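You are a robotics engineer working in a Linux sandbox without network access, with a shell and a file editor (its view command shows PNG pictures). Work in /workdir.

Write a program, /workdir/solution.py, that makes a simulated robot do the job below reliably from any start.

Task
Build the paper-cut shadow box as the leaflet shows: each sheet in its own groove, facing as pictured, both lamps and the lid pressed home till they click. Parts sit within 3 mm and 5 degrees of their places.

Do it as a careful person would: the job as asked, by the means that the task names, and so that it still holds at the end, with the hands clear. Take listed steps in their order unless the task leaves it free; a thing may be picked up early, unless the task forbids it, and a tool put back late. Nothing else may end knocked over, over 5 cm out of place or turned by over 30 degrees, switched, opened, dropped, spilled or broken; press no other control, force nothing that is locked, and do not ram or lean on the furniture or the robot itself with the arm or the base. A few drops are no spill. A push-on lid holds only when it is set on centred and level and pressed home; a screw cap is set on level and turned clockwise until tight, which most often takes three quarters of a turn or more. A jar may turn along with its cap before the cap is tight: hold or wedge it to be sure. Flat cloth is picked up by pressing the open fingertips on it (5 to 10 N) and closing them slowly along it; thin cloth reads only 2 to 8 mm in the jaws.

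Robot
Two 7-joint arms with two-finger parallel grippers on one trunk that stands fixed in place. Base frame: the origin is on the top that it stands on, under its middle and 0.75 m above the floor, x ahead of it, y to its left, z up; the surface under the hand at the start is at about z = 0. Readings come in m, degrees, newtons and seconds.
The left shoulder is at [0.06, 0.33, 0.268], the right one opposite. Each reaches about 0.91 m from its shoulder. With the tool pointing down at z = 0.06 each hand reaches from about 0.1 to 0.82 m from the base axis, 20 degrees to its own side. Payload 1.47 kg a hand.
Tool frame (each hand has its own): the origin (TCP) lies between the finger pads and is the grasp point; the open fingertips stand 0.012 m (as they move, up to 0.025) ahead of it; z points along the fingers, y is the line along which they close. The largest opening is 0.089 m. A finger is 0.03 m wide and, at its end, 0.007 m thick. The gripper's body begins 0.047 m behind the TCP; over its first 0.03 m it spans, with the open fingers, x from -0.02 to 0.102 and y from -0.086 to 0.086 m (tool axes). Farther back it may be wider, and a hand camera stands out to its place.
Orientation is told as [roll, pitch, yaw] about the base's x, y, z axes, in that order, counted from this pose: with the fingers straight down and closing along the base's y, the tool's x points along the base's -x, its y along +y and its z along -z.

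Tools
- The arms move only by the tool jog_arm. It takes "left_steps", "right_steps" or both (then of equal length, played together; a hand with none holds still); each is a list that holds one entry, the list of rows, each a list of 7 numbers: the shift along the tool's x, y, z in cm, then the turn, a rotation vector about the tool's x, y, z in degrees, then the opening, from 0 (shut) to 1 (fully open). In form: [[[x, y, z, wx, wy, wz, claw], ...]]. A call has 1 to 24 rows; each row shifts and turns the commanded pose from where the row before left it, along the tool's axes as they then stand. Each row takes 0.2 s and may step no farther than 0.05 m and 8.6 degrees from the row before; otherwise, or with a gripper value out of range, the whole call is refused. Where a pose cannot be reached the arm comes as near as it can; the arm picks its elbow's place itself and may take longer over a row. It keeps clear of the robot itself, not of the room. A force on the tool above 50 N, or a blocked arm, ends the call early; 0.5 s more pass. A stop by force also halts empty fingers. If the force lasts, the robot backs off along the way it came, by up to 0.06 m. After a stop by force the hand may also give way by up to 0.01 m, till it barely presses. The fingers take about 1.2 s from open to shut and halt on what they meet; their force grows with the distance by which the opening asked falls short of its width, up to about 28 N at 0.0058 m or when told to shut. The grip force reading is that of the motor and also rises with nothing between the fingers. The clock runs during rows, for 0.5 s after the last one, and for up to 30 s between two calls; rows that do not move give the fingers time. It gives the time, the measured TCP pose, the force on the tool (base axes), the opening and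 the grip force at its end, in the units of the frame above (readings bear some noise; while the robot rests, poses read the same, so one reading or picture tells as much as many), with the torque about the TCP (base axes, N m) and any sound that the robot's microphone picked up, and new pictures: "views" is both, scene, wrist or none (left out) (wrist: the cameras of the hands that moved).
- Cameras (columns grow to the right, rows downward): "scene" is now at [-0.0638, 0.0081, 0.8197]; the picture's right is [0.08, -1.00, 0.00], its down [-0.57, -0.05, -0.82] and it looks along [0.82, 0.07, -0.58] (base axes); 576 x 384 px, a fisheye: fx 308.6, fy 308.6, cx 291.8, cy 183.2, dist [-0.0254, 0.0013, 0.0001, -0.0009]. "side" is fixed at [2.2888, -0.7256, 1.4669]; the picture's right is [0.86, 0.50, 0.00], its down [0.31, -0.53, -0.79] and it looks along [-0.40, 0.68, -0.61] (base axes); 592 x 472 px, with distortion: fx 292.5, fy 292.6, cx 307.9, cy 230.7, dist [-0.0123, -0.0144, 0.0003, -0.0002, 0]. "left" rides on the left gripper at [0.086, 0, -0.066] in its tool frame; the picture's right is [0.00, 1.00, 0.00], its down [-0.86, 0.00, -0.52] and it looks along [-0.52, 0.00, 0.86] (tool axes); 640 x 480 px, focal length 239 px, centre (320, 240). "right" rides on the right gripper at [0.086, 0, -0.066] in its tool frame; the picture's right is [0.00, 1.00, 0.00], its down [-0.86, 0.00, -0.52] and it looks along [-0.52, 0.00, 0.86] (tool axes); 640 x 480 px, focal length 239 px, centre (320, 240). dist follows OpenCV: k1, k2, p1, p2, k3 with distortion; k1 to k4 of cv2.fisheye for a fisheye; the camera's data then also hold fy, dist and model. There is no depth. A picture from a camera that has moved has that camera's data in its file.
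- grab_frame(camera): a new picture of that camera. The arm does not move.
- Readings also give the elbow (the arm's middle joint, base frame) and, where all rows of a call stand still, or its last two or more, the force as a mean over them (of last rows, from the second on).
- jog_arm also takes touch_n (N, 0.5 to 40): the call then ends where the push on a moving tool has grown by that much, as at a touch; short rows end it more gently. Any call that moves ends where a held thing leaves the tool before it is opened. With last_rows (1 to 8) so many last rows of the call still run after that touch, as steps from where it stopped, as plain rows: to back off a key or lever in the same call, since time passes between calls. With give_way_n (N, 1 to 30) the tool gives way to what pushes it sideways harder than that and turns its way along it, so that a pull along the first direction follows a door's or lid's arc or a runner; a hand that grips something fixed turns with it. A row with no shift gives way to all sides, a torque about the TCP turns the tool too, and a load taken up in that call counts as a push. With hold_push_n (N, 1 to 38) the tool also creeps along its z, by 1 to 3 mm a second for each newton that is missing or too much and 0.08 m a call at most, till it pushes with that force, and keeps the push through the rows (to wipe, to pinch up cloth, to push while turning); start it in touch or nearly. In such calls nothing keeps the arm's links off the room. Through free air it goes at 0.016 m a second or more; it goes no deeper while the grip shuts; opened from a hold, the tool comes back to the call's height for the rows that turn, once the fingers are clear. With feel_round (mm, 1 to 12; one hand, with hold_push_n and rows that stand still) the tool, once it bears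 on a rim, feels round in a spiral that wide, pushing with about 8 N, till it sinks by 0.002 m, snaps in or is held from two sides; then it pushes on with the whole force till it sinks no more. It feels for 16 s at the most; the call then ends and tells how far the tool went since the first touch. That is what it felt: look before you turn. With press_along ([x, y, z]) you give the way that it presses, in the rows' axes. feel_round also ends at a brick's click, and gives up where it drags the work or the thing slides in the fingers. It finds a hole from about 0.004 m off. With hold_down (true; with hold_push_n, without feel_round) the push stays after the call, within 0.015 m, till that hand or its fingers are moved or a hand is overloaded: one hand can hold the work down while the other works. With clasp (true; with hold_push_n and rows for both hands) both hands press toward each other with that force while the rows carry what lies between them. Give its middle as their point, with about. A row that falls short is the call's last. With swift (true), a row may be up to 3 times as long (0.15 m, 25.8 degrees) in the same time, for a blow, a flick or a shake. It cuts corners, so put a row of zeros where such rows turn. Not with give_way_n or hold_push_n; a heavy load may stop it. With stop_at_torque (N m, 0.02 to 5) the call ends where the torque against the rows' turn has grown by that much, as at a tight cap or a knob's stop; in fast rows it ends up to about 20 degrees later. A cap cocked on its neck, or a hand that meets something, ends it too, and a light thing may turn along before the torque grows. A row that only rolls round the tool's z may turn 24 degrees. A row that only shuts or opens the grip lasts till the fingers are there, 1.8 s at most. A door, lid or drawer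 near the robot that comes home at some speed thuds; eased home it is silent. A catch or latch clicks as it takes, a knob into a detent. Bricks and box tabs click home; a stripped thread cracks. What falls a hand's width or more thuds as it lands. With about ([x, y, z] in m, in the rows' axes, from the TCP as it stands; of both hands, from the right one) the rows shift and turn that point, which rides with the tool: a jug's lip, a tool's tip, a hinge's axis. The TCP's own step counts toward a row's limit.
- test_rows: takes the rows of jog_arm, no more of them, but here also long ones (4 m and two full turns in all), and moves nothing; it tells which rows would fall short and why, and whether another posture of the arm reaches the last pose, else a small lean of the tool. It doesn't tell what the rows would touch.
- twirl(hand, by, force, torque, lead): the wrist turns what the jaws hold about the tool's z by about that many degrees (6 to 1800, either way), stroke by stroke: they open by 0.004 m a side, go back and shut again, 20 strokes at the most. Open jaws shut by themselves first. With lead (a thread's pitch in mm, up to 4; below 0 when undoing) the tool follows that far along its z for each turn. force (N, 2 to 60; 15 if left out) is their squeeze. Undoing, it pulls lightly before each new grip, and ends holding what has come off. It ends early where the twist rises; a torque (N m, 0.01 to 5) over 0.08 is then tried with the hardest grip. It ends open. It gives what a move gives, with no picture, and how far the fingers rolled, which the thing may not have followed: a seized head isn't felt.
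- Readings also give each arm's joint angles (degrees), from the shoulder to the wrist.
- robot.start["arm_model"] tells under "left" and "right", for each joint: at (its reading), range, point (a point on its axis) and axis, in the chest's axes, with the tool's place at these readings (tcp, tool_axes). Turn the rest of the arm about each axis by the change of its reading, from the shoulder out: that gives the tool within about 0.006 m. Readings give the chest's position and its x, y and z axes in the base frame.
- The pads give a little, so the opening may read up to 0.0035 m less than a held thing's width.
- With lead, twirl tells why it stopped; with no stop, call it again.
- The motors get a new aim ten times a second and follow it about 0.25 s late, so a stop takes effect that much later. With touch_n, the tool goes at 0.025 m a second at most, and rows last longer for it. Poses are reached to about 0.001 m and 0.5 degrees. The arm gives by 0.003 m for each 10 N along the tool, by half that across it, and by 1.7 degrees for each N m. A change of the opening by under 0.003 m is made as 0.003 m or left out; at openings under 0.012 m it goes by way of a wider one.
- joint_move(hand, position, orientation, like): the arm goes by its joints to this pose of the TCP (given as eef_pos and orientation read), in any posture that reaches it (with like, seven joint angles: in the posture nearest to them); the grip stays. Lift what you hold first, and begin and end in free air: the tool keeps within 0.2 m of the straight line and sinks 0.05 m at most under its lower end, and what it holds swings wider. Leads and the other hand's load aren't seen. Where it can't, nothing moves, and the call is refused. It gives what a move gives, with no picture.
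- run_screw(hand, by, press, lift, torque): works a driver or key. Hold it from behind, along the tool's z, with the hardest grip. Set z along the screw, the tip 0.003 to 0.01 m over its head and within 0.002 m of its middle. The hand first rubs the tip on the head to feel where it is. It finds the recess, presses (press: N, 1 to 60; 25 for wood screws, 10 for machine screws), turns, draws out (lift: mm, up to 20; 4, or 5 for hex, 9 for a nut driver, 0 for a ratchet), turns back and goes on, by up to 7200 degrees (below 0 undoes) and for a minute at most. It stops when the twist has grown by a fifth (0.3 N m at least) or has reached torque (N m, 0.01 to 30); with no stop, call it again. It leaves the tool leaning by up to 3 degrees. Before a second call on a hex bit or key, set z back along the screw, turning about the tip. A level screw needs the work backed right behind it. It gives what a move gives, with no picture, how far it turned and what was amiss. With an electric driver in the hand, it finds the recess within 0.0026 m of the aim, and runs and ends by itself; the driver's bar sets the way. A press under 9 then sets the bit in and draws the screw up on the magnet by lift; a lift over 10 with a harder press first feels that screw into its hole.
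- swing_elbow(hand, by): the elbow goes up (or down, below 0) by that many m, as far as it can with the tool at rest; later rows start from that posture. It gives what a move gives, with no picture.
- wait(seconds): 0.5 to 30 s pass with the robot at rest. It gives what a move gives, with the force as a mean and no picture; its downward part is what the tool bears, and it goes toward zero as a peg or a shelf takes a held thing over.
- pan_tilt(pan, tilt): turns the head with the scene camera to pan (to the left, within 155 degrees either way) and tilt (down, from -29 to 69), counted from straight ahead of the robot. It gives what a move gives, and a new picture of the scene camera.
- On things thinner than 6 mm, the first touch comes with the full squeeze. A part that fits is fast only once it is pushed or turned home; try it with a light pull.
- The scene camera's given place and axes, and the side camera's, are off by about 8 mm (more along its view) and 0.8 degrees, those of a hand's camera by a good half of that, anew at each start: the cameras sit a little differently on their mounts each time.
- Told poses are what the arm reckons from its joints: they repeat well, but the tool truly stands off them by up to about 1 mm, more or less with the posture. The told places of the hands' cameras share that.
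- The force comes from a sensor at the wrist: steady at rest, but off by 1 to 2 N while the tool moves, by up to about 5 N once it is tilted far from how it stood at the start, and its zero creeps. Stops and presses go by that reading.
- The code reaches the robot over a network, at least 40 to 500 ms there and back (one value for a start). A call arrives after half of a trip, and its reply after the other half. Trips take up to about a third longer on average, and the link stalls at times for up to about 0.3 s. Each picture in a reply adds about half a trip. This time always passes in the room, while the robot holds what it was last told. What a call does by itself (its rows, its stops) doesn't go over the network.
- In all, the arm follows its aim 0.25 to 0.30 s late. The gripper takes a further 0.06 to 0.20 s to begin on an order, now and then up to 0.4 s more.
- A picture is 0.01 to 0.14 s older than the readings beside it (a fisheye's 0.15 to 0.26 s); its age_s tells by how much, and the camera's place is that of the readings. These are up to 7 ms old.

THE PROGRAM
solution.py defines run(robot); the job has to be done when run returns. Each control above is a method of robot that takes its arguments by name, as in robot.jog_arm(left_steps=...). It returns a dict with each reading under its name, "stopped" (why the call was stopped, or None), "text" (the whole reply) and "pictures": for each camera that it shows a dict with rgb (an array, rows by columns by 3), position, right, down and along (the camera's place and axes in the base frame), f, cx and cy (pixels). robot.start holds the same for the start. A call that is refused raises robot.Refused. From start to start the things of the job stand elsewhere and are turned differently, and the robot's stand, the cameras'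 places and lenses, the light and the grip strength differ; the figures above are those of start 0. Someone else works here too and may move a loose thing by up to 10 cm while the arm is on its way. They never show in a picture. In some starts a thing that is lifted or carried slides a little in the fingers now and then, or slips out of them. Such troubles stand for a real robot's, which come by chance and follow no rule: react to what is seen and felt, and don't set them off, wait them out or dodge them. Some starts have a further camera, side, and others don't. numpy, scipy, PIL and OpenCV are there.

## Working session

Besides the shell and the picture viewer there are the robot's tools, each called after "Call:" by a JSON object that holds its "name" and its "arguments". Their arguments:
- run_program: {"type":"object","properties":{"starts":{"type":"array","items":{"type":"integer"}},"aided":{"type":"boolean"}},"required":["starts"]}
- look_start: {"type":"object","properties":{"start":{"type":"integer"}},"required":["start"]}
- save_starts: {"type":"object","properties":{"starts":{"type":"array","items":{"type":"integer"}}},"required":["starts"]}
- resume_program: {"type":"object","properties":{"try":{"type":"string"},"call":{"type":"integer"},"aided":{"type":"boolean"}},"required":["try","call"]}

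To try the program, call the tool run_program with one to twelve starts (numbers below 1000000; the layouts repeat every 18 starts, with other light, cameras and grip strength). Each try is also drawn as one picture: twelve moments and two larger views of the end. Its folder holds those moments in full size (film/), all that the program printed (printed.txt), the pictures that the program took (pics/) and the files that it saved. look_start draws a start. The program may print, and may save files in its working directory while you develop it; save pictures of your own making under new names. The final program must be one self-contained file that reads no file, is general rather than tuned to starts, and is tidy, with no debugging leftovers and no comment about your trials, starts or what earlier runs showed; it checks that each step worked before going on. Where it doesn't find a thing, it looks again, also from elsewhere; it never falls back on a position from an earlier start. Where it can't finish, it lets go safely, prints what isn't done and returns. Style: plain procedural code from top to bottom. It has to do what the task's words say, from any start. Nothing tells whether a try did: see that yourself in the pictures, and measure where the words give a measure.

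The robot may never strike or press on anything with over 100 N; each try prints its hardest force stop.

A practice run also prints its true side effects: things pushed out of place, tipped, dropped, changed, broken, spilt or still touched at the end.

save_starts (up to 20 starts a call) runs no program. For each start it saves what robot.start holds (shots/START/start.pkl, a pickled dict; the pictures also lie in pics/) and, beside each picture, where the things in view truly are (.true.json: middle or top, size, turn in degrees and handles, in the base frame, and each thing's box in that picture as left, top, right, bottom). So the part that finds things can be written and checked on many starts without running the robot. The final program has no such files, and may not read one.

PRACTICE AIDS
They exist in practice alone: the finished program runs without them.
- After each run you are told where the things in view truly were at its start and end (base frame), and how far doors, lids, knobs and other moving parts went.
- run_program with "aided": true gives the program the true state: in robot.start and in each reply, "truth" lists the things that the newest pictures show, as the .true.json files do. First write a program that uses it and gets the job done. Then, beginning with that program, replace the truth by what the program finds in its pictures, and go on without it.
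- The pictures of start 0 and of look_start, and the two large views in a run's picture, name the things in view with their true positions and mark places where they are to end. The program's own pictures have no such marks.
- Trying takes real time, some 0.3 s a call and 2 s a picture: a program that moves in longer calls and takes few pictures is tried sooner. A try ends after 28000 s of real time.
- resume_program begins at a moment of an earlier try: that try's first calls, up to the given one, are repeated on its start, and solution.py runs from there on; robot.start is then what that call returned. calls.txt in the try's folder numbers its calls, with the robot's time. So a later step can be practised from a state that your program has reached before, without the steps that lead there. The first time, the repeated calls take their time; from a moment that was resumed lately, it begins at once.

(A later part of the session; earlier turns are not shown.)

```bash
cd /workdir && cat dev/hooks.py dev/lib.py dev/resume.py dev/show.py dev/sum.py dev/build.sh dev/sub.py
```

```text
# ======== development hooks
import pickle as _pk, time as _tm, traceback as _tb
np.set_printoptions(precision=1,suppress=True,linewidth=220)
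_D=SimpleNamespace(n=0,truth={},calls=0)
def _short(n): return n.split()[0]
def _log(*a): print(f"[{S.reading['clock']:.0f}]",*a)
def _state():
    return {k:v for k,v in vars(S).items() if k not in('robot','reading')}
_look=look
def look(*hands):
    v=_look(*hands); _D.n+=1
    for h in hands: cv2.imwrite(f'v{_D.n:03d}{h[0]}.png',S.reading['pictures'][h]['rgb'][:,:,::-1])
    _pk.dump({'hands':hands,'r':{k:x for k,x in S.reading.items() if k!='pictures'},'pics':{h:{k:x for k,x in S.reading['pictures'][h].items() if k!='rgb'} for h in hands},'S':_state()},open(f'v{_D.n:03d}.pkl','wb'))
    return v
_spot=spot
def spot(views,name,*a,**k):
    b=S.things[name]; t=_tm.process_time(); ok=_spot(views,name,*a,**k)
    _,sh=fit([SimpleNamespace(**vars(v)) for v in views],{name:(S.things[name],(.01,)*6)},(1.5,1.5))
    _log(f'  v{_D.n} spot',_short(name),ok,(100*sh[name]).round(),'moved',untwist(inv(b)@S.things[name]),f'{_tm.process_time()-t:.1f}s'); return ok
_inspect=inspect
def inspect(hand,*w):
    _inspect(hand,*w); n=S.held[hand][0]
    _log('  rel home',untwist(inv(S.things['frame']@HOMES[n])@S.things[n]),'frame',untwist(S.things['frame']))
_jog=jog
def jog(rows,**o):
    r=_jog(rows,**o); h=list(rows)[0]; _D.calls+=1
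    ex=[l[:16] if 'as much as was asked' in l else l[:150] for l in S.reading['text'].split('\n') if not l.startswith(('left_','right_','clock','chest','head','left joints','right joints')) and 'picture' not in l and l.strip()]
    if r or ex or 'hold_push_n' in o: _log('  jog',h[0],o,tcp(h)[:3,3],'F',S.reading[h+'_ft_force'],'T',S.reading[h+'_wrist_torque'],'op',round(opening(h),1),ex)
    return r
def _wrap(fn):
    f=globals()[fn]
    def g(*a,**k):
        _log(fn,*[x for x in a if isinstance(x,str)])
        try: return f(*a,**k)
        except Trouble as e: _log('  TROUBLE in',fn,':',e); raise
    globals()[fn]=g
for _f in ('fetch_lamp','fetch_sheet','fetch_lid','insert_lamp','insert_sheet','insert_lid','seek'): _wrap(_f)
_cal=calibrate
def calibrate(hand,*a):
    m=S.mount[hand]; v=_cal(hand,*a); _log('calibrated',hand,untwist(inv(m)@S.mount[hand]),'nudges',np.array([norm(x.nudge[:3]) for x in v]),'frame',untwist(S.things['frame'])); return v
_survey=survey
def survey():
    _survey()
    for n,p in S.things.items(): _log('  ',n,untwist(p))
def _truth(tag=''):
    for t in S.reading.get('truth') or []: _D.truth[t['name']+(str(round(t['centre'][1],2)) if 'lamp' in t['name'] else '')]=t
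def _postmortem():
    try:
        _log('post: tcp',*[tcp(h)[:3,3] for h in HANDS],{h:v[0] for h,v in S.held.items()})
        S.robot.wait(seconds=1); look('right','left')
        if S.held: return
        F=S.things['frame']
        for h in HANDS: set_fingers(h,FULL_OPENING); park(h)
        for h,y,yaw,lean in (('right',-130,-90,5),('right',-130,-20,20),('left',130,90,5),('left',130,180,20)):
            go_over(h,vantage(h,apply(F,(0,y,50)),yaw,lean,340)); look(h); _truth()
            if lean==20: park(h)
        for t in _D.truth.values():
            if t['tilt']>1: _log('  TILTED',t['name'],t['centre'],t['yaw'],t['tilt'],t['foot_top_z'])
    except Exception: _tb.print_exc()
_run=run
def run(robot):
    import builtins,io,sys
    keep=io.StringIO(); old=sys.stdout; sys.stdout=keep
    try: _run(robot)
    except BaseException: _tb.print_exc(file=keep)
    finally: sys.stdout=old
    open('log.txt','w').write(keep.getvalue()); print(keep.getvalue().strip().split('\n')[-1][:150])
_unt=untangle
def untangle(hand):
    a=np.round(S.reading[hand+'_joint angles']); p=tcp(hand); _unt(hand); b=np.round(S.reading[hand+'_joint angles'])
    if abs(a[2])>=50: _log('  untangle',hand,a,'->',b,(tcp(hand)-p)[:3,3])
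import sys,json,pickle,glob,time,os,cv2,numpy as np
np.set_printoptions(precision=2,suppress=True,linewidth=200)
src=''.join(open(f).read() for f in sorted(glob.glob('/workdir/src/*.py')))
exec(compile(src,'main','exec'),globals())
def fake(s):
    st=pickle.load(open(f'/workdir/shots/{s}/start.pkl','rb')); begin(SimpleNamespace(start=st)); return st
def xview(f,hand,other=False):
    d=pickle.load(open(f,'rb')); S.reading=d['r']; return make_view(hand,d['pic'],other)
def truth(s):
    T={}
    for f in glob.glob(f'/workdir/shots/{s}/pics/000_*.true.json'):
        for t in json.load(open(f))['things']: T.setdefault(t['name']+('' if 'lamp' not in t['name'] else str(round(t['centre'][1],1))),t)
    return T
def draw(view,things,out=None,sc=2,hands=False,all_things=None):
    im=cv2.resize(np.clip(view.image,0,255).astype('u1')[:,:,::-1],None,fx=sc,fy=sc,interpolation=cv2.INTER_CUBIC).copy()
    T={**S.things,**things}
    for name in things:
        e=visible_edges(view,name,T)
        if not len(e): continue
        err,w,_,_=edge_errors(view,T[name],np.eye(4),e,1.5); uv=pixels(view,apply(inv(camera(view))@T[name],e[:,:3]))
        for a,b,c in zip(uv,err,w): cv2.circle(im,tuple(int(u) for u in (a+.5)*sc),1,(0,255,0) if abs(b)<1 and c>0 else (0,0,255),-1)
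    if hands:
        g=np.stack(np.meshgrid(np.arange(0,640,4),np.arange(0,480,4)),-1).reshape(-1,2); P=apply(camera(view),np.c_[(g-view.centre)/view.f,np.ones(len(g))]*600)
        for a in g[hidden(camera(view)[:3,3],P,view.hands)]: cv2.circle(im,tuple(int(u) for u in (a+.5)*sc),1,(255,200,0),-1)
    if out: cv2.imwrite(out,im)
    return im
def mont(ims,cols,out):
    while len(ims)%cols: ims.append(np.zeros_like(ims[0]))
    cv2.imwrite(out,np.vstack([np.hstack(ims[i:i+cols]) for i in range(0,len(ims),cols)]))

def load(run,n):
    """Restores the state at look n of a run; returns its views."""
    run=run if '/' in run else glob.glob(f'/workdir/runs/{run}*')[0]
    d=pickle.load(open(f'{run}/v{n:03d}.pkl','rb')); vars(S).update(d['S']); S.reading=d['r']
    return [make_view(h,{**d['pics'][h],'rgb':cv2.imread(f'{run}/v{n:03d}{h[0]}.png')[:,:,::-1]},h!=d['hands'][0]) for h in d['hands']]
import sys,pickle,base64,glob,os,zlib
# usage: resume.py rundir look_number snippet_file  -> builds solution.py, prints the call to resume at
run,n,snip=sys.argv[1],int(sys.argv[2]),open(sys.argv[3]).read()
d=pickle.load(open(f'/workdir/runs/{run}/v{n:03d}.pkl','rb'))
calls=[l.split() for l in open(f'/workdir/runs/{run}/calls.txt') if l.split() and l.split()[0].isdigit()]
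c=min(calls,key=lambda c:abs(float(c[1])-d['r']['clock']))
body=''.join('    '+l+'\n' for l in snip.split('\n'))
open('/tmp/res.py','w').write(f'''
import base64 as _b64
def _run(robot):
    vars(S).update(_pk.loads(_b64.b64decode({base64.b64encode(pickle.dumps(d['S']))!r}))); S.robot=robot; S.reading=robot.start; _D.n={n}
{body}''')
os.system('/workdir/dev/build.sh /tmp/res.py'); print('call',c[0],c[1],d['r']['clock'])
from lib import *
# usage: show.py run scale cols n1 n2 ...
run=sys.argv[1]; sc=float(sys.argv[2]); ims=[]
for n in sys.argv[4:]:
    for v in load(run,int(n)):
        im=draw(v,dict(S.things),sc=sc); cv2.putText(im,f'{n}{v.hand[0]}',(5,25),0,.8,(0,0,255),2); ims.append(im)
mont(ims,int(sys.argv[3]),'/workdir/view/a.png')
import sys,glob,re
# usage: sum.py run  -> the notable lines of each start's log
for d in sorted(glob.glob(f'/workdir/runs/{sys.argv[1]}_*'),key=lambda d:int(d.split('start')[-1])):
    if not glob.glob(d+'/log.txt'): print('== no log',d); continue
    L=open(d+'/log.txt').read().split('\n'); s=int(d.split('start')[-1]); print('==',s,'layout',s%18,L[-2][:100] if len(L)>1 else '')
    step=''
    for l in L:
        if re.match(r'\[\d+\] (fetch|insert)_',l): step=l.split()[2]
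        m=re.search(r'spot (\w+) (\w+) \[(.*?)\] moved \[(.*?)\]',l); show=False
        if m:
            sh=[float(x) for x in m[3].split()]; mv=[float(x) for x in m[4].split()]
            show=m[2]=='False' or (max(abs(x) for x in mv[:3])>4 or max(abs(x) for x in mv[3:])>2.5) and not (m[1]=='lid' and max(abs(x) for x in mv)<9)
        elif 'seated' in l: show=float(l.split()[1])<.7 or abs(float(l.split('[')[1].split(']')[0].split()[2]))>1.5
        else: show=any(w in l for w in ('TROUBLE','TILTED','Traceback','Error','post:','Stopped','NOTE')) or ('jog' in l and ('thud' in l or 'left the' in l or ("'touch_n': 2.5" in l) or ('stopped' in l and 'touch_n' not in l) or 'short' in l))
        if show: print('  ',step,l[:int(sys.argv[2]) if len(sys.argv)>2 else 170])
#!/bin/bash
cd /workdir; if [ "$1" = final ]; then cat src/*.py > solution.py; else cat src/*.py dev/hooks.py $1 > solution.py; fi; python -m pyflakes solution.py 2>/dev/null | head; python -c "import ast;ast.parse(open('solution.py').read())"; wc -l solution.py
def sub(p,a,b,n=1):
    p='/workdir/'+p; s=open(p).read(); assert a in s,(p,a); assert n==0 or s.count(a)==n,(p,a,s.count(a)); open(p,'w').write(s.replace(a,b))
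```

View /workdir/start0/pics/000_scene.png

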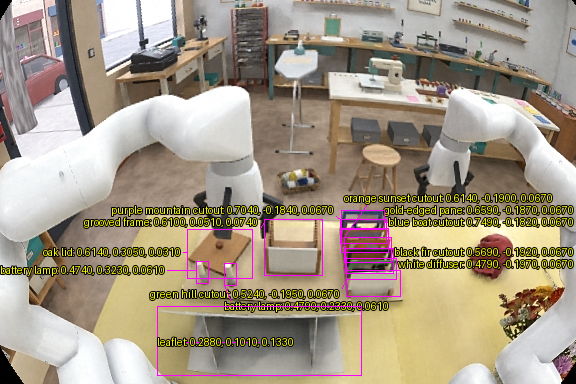

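```bash
cd /workdir && ls runs | tr '\n' ' '; echo; ls runs/018_start14 | head -80 | tr '\n' ' '; echo; cat runs/018_start14/printed.txt | tail -5; tail -3 runs/018_start14/calls.txt; ls runs/018_start2 runs/018_start35 | tr '\n' ' '; ls runs/008_start63 | tr '\n' ' '; nproc; free -g
```

```text
002_start4 003_start9 005_start9 006_start9 007_start9 008_start27 008_start45 008_start63 008_start9 009_start27 010_start27 011_start27 012_start27 013_start27 014_start27 014_start9 015_start27 016_start0 016_start1 016_start10 016_start13 016_start16 016_start17 016_start2 016_start3 016_start4 016_start6 016_start7 016_start8 017_start4 018_start1 018_start11 018_start12 018_start14 018_start15 018_start16 018_start17 018_start2 018_start25 018_start35 018_start45 018_start7 
pics printed.txt solution.py v001.pkl v001l.png v002.pkl v002l.png v003.pkl v003l.png v004.pkl v004l.png v005.pkl v005l.png v006.pkl v006l.png v007.pkl v007l.png v008.pkl v008r.png v009.pkl v009r.png v010.pkl v010r.png v011.pkl v011r.png v012.pkl v012r.png v013.pkl v013r.png v014.pkl v014l.png 
runs/018_start2: pics printed.txt solution.py v001.pkl v001l.png v002.pkl v002l.png v003.pkl v003l.png v004.pkl v004l.png v005.pkl v005l.png v006.pkl v006l.png v007.pkl v007l.png v008.pkl v008l.png v009.pkl v009r.png v010.pkl v010r.png v011.pkl v011r.png v012.pkl v012r.png v013.pkl v013r.png  runs/018_start35: pics printed.txt solution.py v001.pkl v001l.png v002.pkl v002l.png v003.pkl v003l.png v004.pkl v004l.png v005.pkl v005l.png v006.pkl v006l.png v007.pkl v007l.png v008.pkl v008r.png v009.pkl v009r.png v010.pkl v010r.png v011.pkl v011r.png v012.pkl v012r.png calls.txt film film.png pics printed.txt solution.py x_s0a.pkl x_s0a.png x_s0b.pkl x_s0b.png x_s1a.pkl x_s1a.png x_s1b.pkl x_s1b.png x_s2a.pkl x_s2a.png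 x_s2b.pkl x_s2b.png x_s3a.pkl x_s3a.png x_s3b.pkl x_s3b.png 2
               total        used        free      shared  buff/cache   available
Mem:               3           0           3           0           0           3
Swap:              0           0           0tail: cannot open 'runs/018_start14/calls.txt' for reading: No such file or directory
```

```bash
cd /workdir && for d in runs/018_*; do echo $d $(stat -c %y $d/v001.pkl | cut -c12-19) $(ls -t $d/v*.pkl | head -1 | xargs stat -c '%n %y' | sed 's/.*\///' | cut -c1-29); done; cat runs/018_start14/printed.txt; ls runs/018_start14/pics | wc -l; cat /sys/fs/cgroup/memory.max /sys/fs/cgroup/memory.peak /sys/fs/cgroup/memory.events 2>/dev/null; dmesg 2>/dev/null | tail -20
```

```text
runs/018_start1 21:45:10 v036.pkl 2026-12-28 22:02:17.
runs/018_start11 21:45:09 v053.pkl 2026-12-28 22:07:17.
runs/018_start12 21:45:09 v038.pkl 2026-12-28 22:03:26.
runs/018_start14 21:45:37 v014.pkl 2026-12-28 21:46:52.
runs/018_start15 21:45:10 v050.pkl 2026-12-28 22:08:01.
runs/018_start16 21:45:56 v050.pkl 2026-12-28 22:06:16.
runs/018_start17 21:45:35 v051.pkl 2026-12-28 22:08:02.
runs/018_start2 21:45:34 v013.pkl 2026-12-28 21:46:59.
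runs/018_start25 21:45:48 v049.pkl 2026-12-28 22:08:10.
runs/018_start35 21:45:56 v012.pkl 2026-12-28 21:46:59.
runs/018_start45 21:45:54 v021.pkl 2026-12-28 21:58:34.
runs/018_start7 21:45:32 v052.pkl 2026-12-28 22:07:20.
36
```

```bash
cd /workdir && for r in 016_start3 018_start1 018_start12 018_start16; do echo == $r; grep -B6 -A3 "TROUBLE" runs/$r/log.txt | cut -c1-260 | head -14; done; tail -12 runs/008_start63/calls.txt | cut -c1-200; python -c "
import cv2,scipy,numpy;print(cv2.__version__,scipy.__version__,numpy.__version__,hasattr(cv2,'createLineSegmentDetector'))"
```

```text
== 016_start3
[202]   rel home [ -0.1  -0.1 120.8   0.3  -0.   -0.2] frame [560.5  50.7  11.7   0.   -0.    3.3]
[215]   v26 spot frame True [92.] moved [ 1.  -0.1 -1.3  0.1 -0.  -0.2] 0.0s
   seated 1.0 [-0.   0.  -2.5 -0.  -0.   0. ]
[215] set_sheet orange sunset
[222]   v27 spot orange True [79.] moved [ 0.1 -0.3 -0.  -0.  -0.  -0. ] 0.1s
[229]   jog r {} [ 565.2 -198.   264.5] F [0.4, 0.1, 0.5] T [-0.06, 0.03, 0.03] op 0.0 ['stopped in row 5 (right hand): the held thing left the tool; the commanded pose is now the measured one']
[229]   TROUBLE in set_sheet : it slipped out of the fingers
Stopped: it slipped out of the fingers
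[229] post: tcp [429.8  43.1 315.1] [ 565.2 -198.   264.5] {}
Not done: orange sunset, purple mountain, green hill, blue boat, black fir, gold pane, lid
== 018_start1
[255]   rel home [  0.3   0.2 118.3  -0.   -0.1  -0.1] frame [511.   50.3  10.6  -0.1   0.1   3.3]
[267]   v30 spot frame True [91. 89.] moved [-0.2 -0.  -0.3  0.  -0.1  0.1] 0.0s
   seated 0.88 [-0.1  0.  -0.1 -0.1 -0.  -0. ]
[267] fetch_sheet purple mountain
[273]   v31 spot purple True [87.] moved [ 0.5 -0.5  0.   0.  -0.1  0. ] 0.0s
[281]   jog r {} [ 604.3 -195.2  249. ] F [-0.6, 0.5, -0.3] T [-0.04, -0.07, -0.03] op 0.0 ['stopped in row 4 (right hand): the held thing left the tool; the commanded pose is now the measured one']
[281]   TROUBLE in fetch_sheet : purple mountain
Looking for the purple mountain.
[281] post: tcp [379.5  43.1 317.4] [ 604.3 -195.2  249. ] {}
[324]   TILTED purple mountain cutout [0.602, -0.184, 0.067] 93.0 2 [0.012, 0.122]
== 018_start12
[304]   rel home [ -0.    0.4 119.6  -0.   -0.2   0.1] frame [561.1  49.7  11.2  -0.1   0.1   3.4]
[317]   v32 spot frame True [86. 92.] moved [ 0.2  0.3  0.2 -0.1 -0.1 -0.1] 0.0s
   seated 0.96 [-0.   0.  -0.1 -0.1 -0.   0. ]
[317] fetch_sheet green hill
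[324]   v33 spot green True [91.] moved [ 0.1 -0.1 -0.  -0.  -0.1  0.1] 0.0s
[332]   jog r {} [ 474.1 -205.2  264. ] F [0.1, -0.2, -0.3] T [0.07, -0.02, -0.01] op 0.0 ['stopped in row 5 (right hand): the held thing left the tool; the commanded pose is now the measured one']
[332]   TROUBLE in fetch_sheet : green hill
Looking for the green hill.
[332] post: tcp [428.5  42.8 317. ] [ 474.1 -205.2  264. ] {}
Stopped: green hill
== 018_start16
[391]   rel home [  0.1   0.5 120.3   0.1  -0.2  -0.1] frame [611.3  -0.9  11.   -0.1  -0.    3.2]
[404]   v44 spot frame True [94. 77.] moved [-0.1  0.2 -0.1  0.  -0.1  0.1] 0.0s
   seated 0.9 [ 0.  -0.  -0.1  0.2  0.   0. ]
[404] fetch_sheet gold pane
[411]   v45 spot gold True [82.] moved [ 1.   0.6 -0.   0.2 -0.6  0.1] 0.0s
[418]   jog r {} [ 659.2 -248.4  241.9] F [0.2, -0.1, -0.4] T [0.02, 0.06, 0.0] op 0.0 ['stopped in row 4 (right hand): the held thing left the tool; the commanded pose is now the measured one']
[418]   TROUBLE in fetch_sheet : gold pane
Looking for the gold pane.
[418] post: tcp [478.5  -6.1 317.1] [ 659.2 -248.4  241.9] {}
Stopped: gold pane
48 86.5 s jog_arm
49 93.0 s jog_arm
50 94.8 s jog_arm
51 97.3 s jog_arm
52 99.8 s jog_arm
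53 102.3 s jog_arm
54 104.8 s jog_arm
55 104.9 s grab_frame
56 106.7 s jog_arm
57 109.7 s jog_arm
58 111.4 s jog_arm
59 112.9 s jog_arm
4.12.0 1.16.1 2.3.5 True
```

```bash
cd /workdir && cat dev/mont.py; python - <<'E'
import cv2,numpy as np,glob
fs=sorted(glob.glob('/workdir/runs/018_start12/v*.png'))[-4:]
ims=[cv2.imread(f) for f in fs]; print(fs)
cv2.imwrite('/workdir/view/a.png',np.vstack([np.hstack(ims[:2]),np.hstack(ims[2:])]))
E
```

```text
import sys,cv2,numpy as np
# usage: mont.py out cols scale files...
out=sys.argv[1];cols=int(sys.argv[2]);sc=float(sys.argv[3]);ims=[]
for f in sys.argv[4:]:
    im=cv2.imread(f); im=cv2.resize(im,None,fx=sc,fy=sc,interpolation=cv2.INTER_CUBIC if sc>1 else cv2.INTER_AREA)
    cv2.putText(im,f.split('/')[-1][:-4],(5,20),0,.6,(0,0,255),2); ims.append(im)
H=max(i.shape[0] for i in ims);W=max(i.shape[1] for i in ims)
ims=[cv2.copyMakeBorder(i,0,H-i.shape[0],0,W-i.shape[1],cv2.BORDER_CONSTANT) for i in ims]
while len(ims)%cols: ims.append(np.zeros_like(ims[0]))
cv2.imwrite(out,np.vstack([np.hstack(ims[i:i+cols]) for i in range(0,len(ims),cols)]),[1,93])
['/workdir/runs/018_start12/v035r.png', '/workdir/runs/018_start12/v036r.png', '/workdir/runs/018_start12/v037l.png', '/workdir/runs/018_start12/v038l.png']
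```

View /workdir/view/a.png

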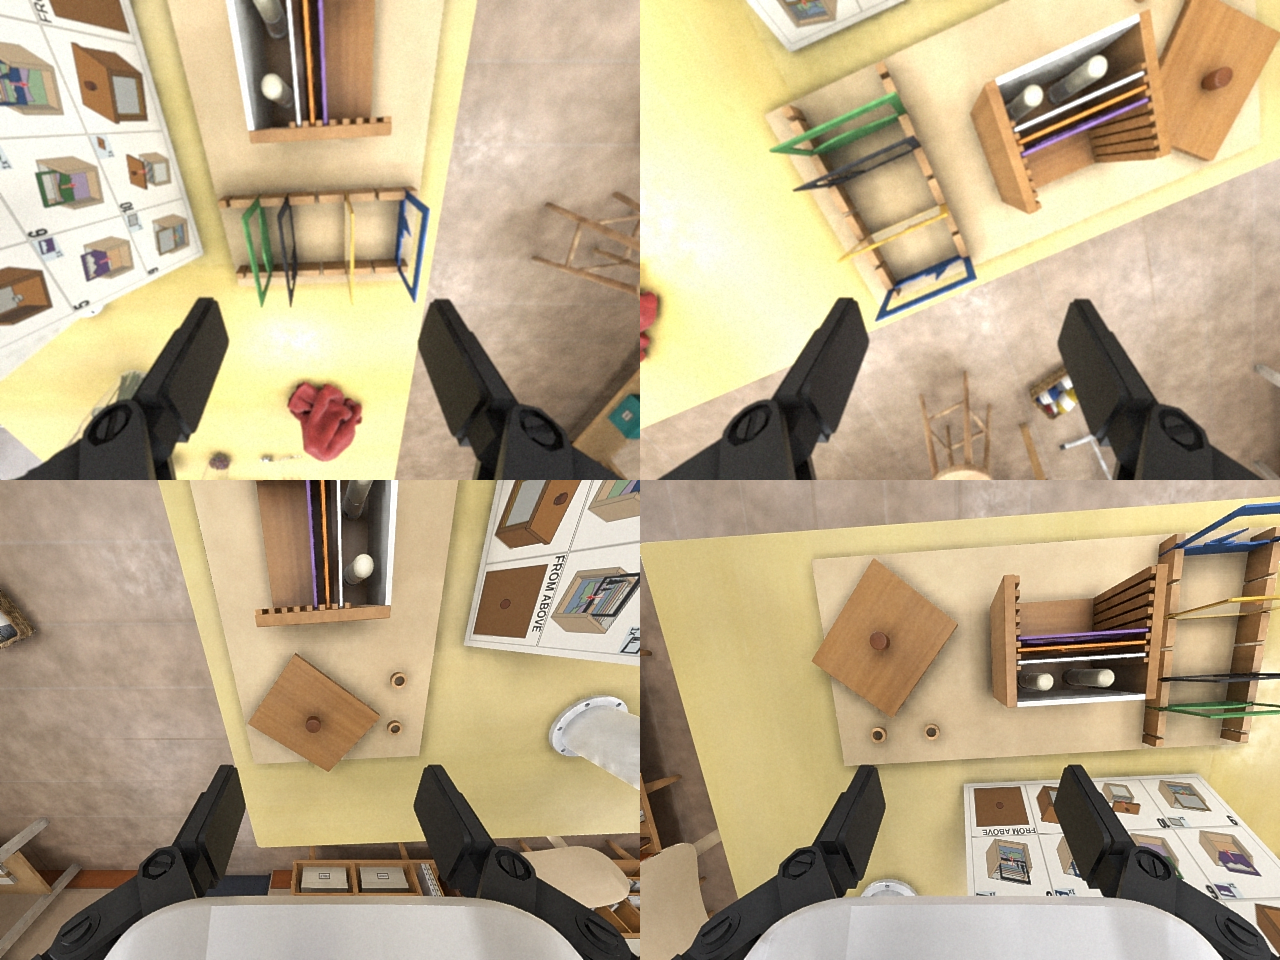

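```bash
cd /workdir && grep -v "jog" runs/018_start45/log.txt | tail -22 | cut -c1-170; cd dev; python show.py 018_start45 1 2 15 16
```

```text
[75]    second lamp [374.2 323.4  11.9  -0.   -0.    3.2]
[75]    rack [ 513.7 -189.3   11.4   -0.    -0.     3.2]
[75]    white diffuser [ 378.9 -196.8   11.4   -0.    -0.     3.2]
[75]    orange sunset [ 513.7 -189.3   11.4   -0.    -0.     3.2]
[75]    purple mountain [ 603.6 -184.3   11.4   -0.    -0.     3.2]
[75]    green hill [ 423.9 -194.3   11.4   -0.    -0.     3.2]
[75]    blue boat [ 648.5 -181.8   11.4   -0.    -0.     3.2]
[75]    black fir [ 468.8 -191.8   11.4   -0.    -0.     3.2]
[75]    gold pane [ 558.7 -186.8   11.4   -0.    -0.     3.2]
[75]    lid [544.8 288.7  16.3   0.2   1.8   3.3]
[83]   untangle right [  40.    2.  -52.  116.   62.   92. -122.] -> [   4.    1.  -16.  116.   62.   91. -121.] [0.7 0.9 0.1]
[84] fetch_lamp first lamp
[95]   v15 spot first True [100.] moved [-138.8   64.4   -0.6   -0.3   -0.1    0. ] 0.2s
[106]   TROUBLE in fetch_lamp : the fingers did not get it
The first lamp: the fingers did not get it.
[106] fetch_lamp first lamp
[111]   v16 spot first False [3.] moved [ 0. -0.  0.  0.  0.  0.] 0.2s
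[111]   TROUBLE in fetch_lamp : first lamp
Looking for the first lamp.
[111] post: tcp [236.4 290.2 156.4] [ 503.2 -199.9  210.9] {}
Stopped: first lamp
Not done: first lamp, second lamp, white diffuser, orange sunset, purple mountain, green hill, blue boat, black fir, gold pane, lid
```

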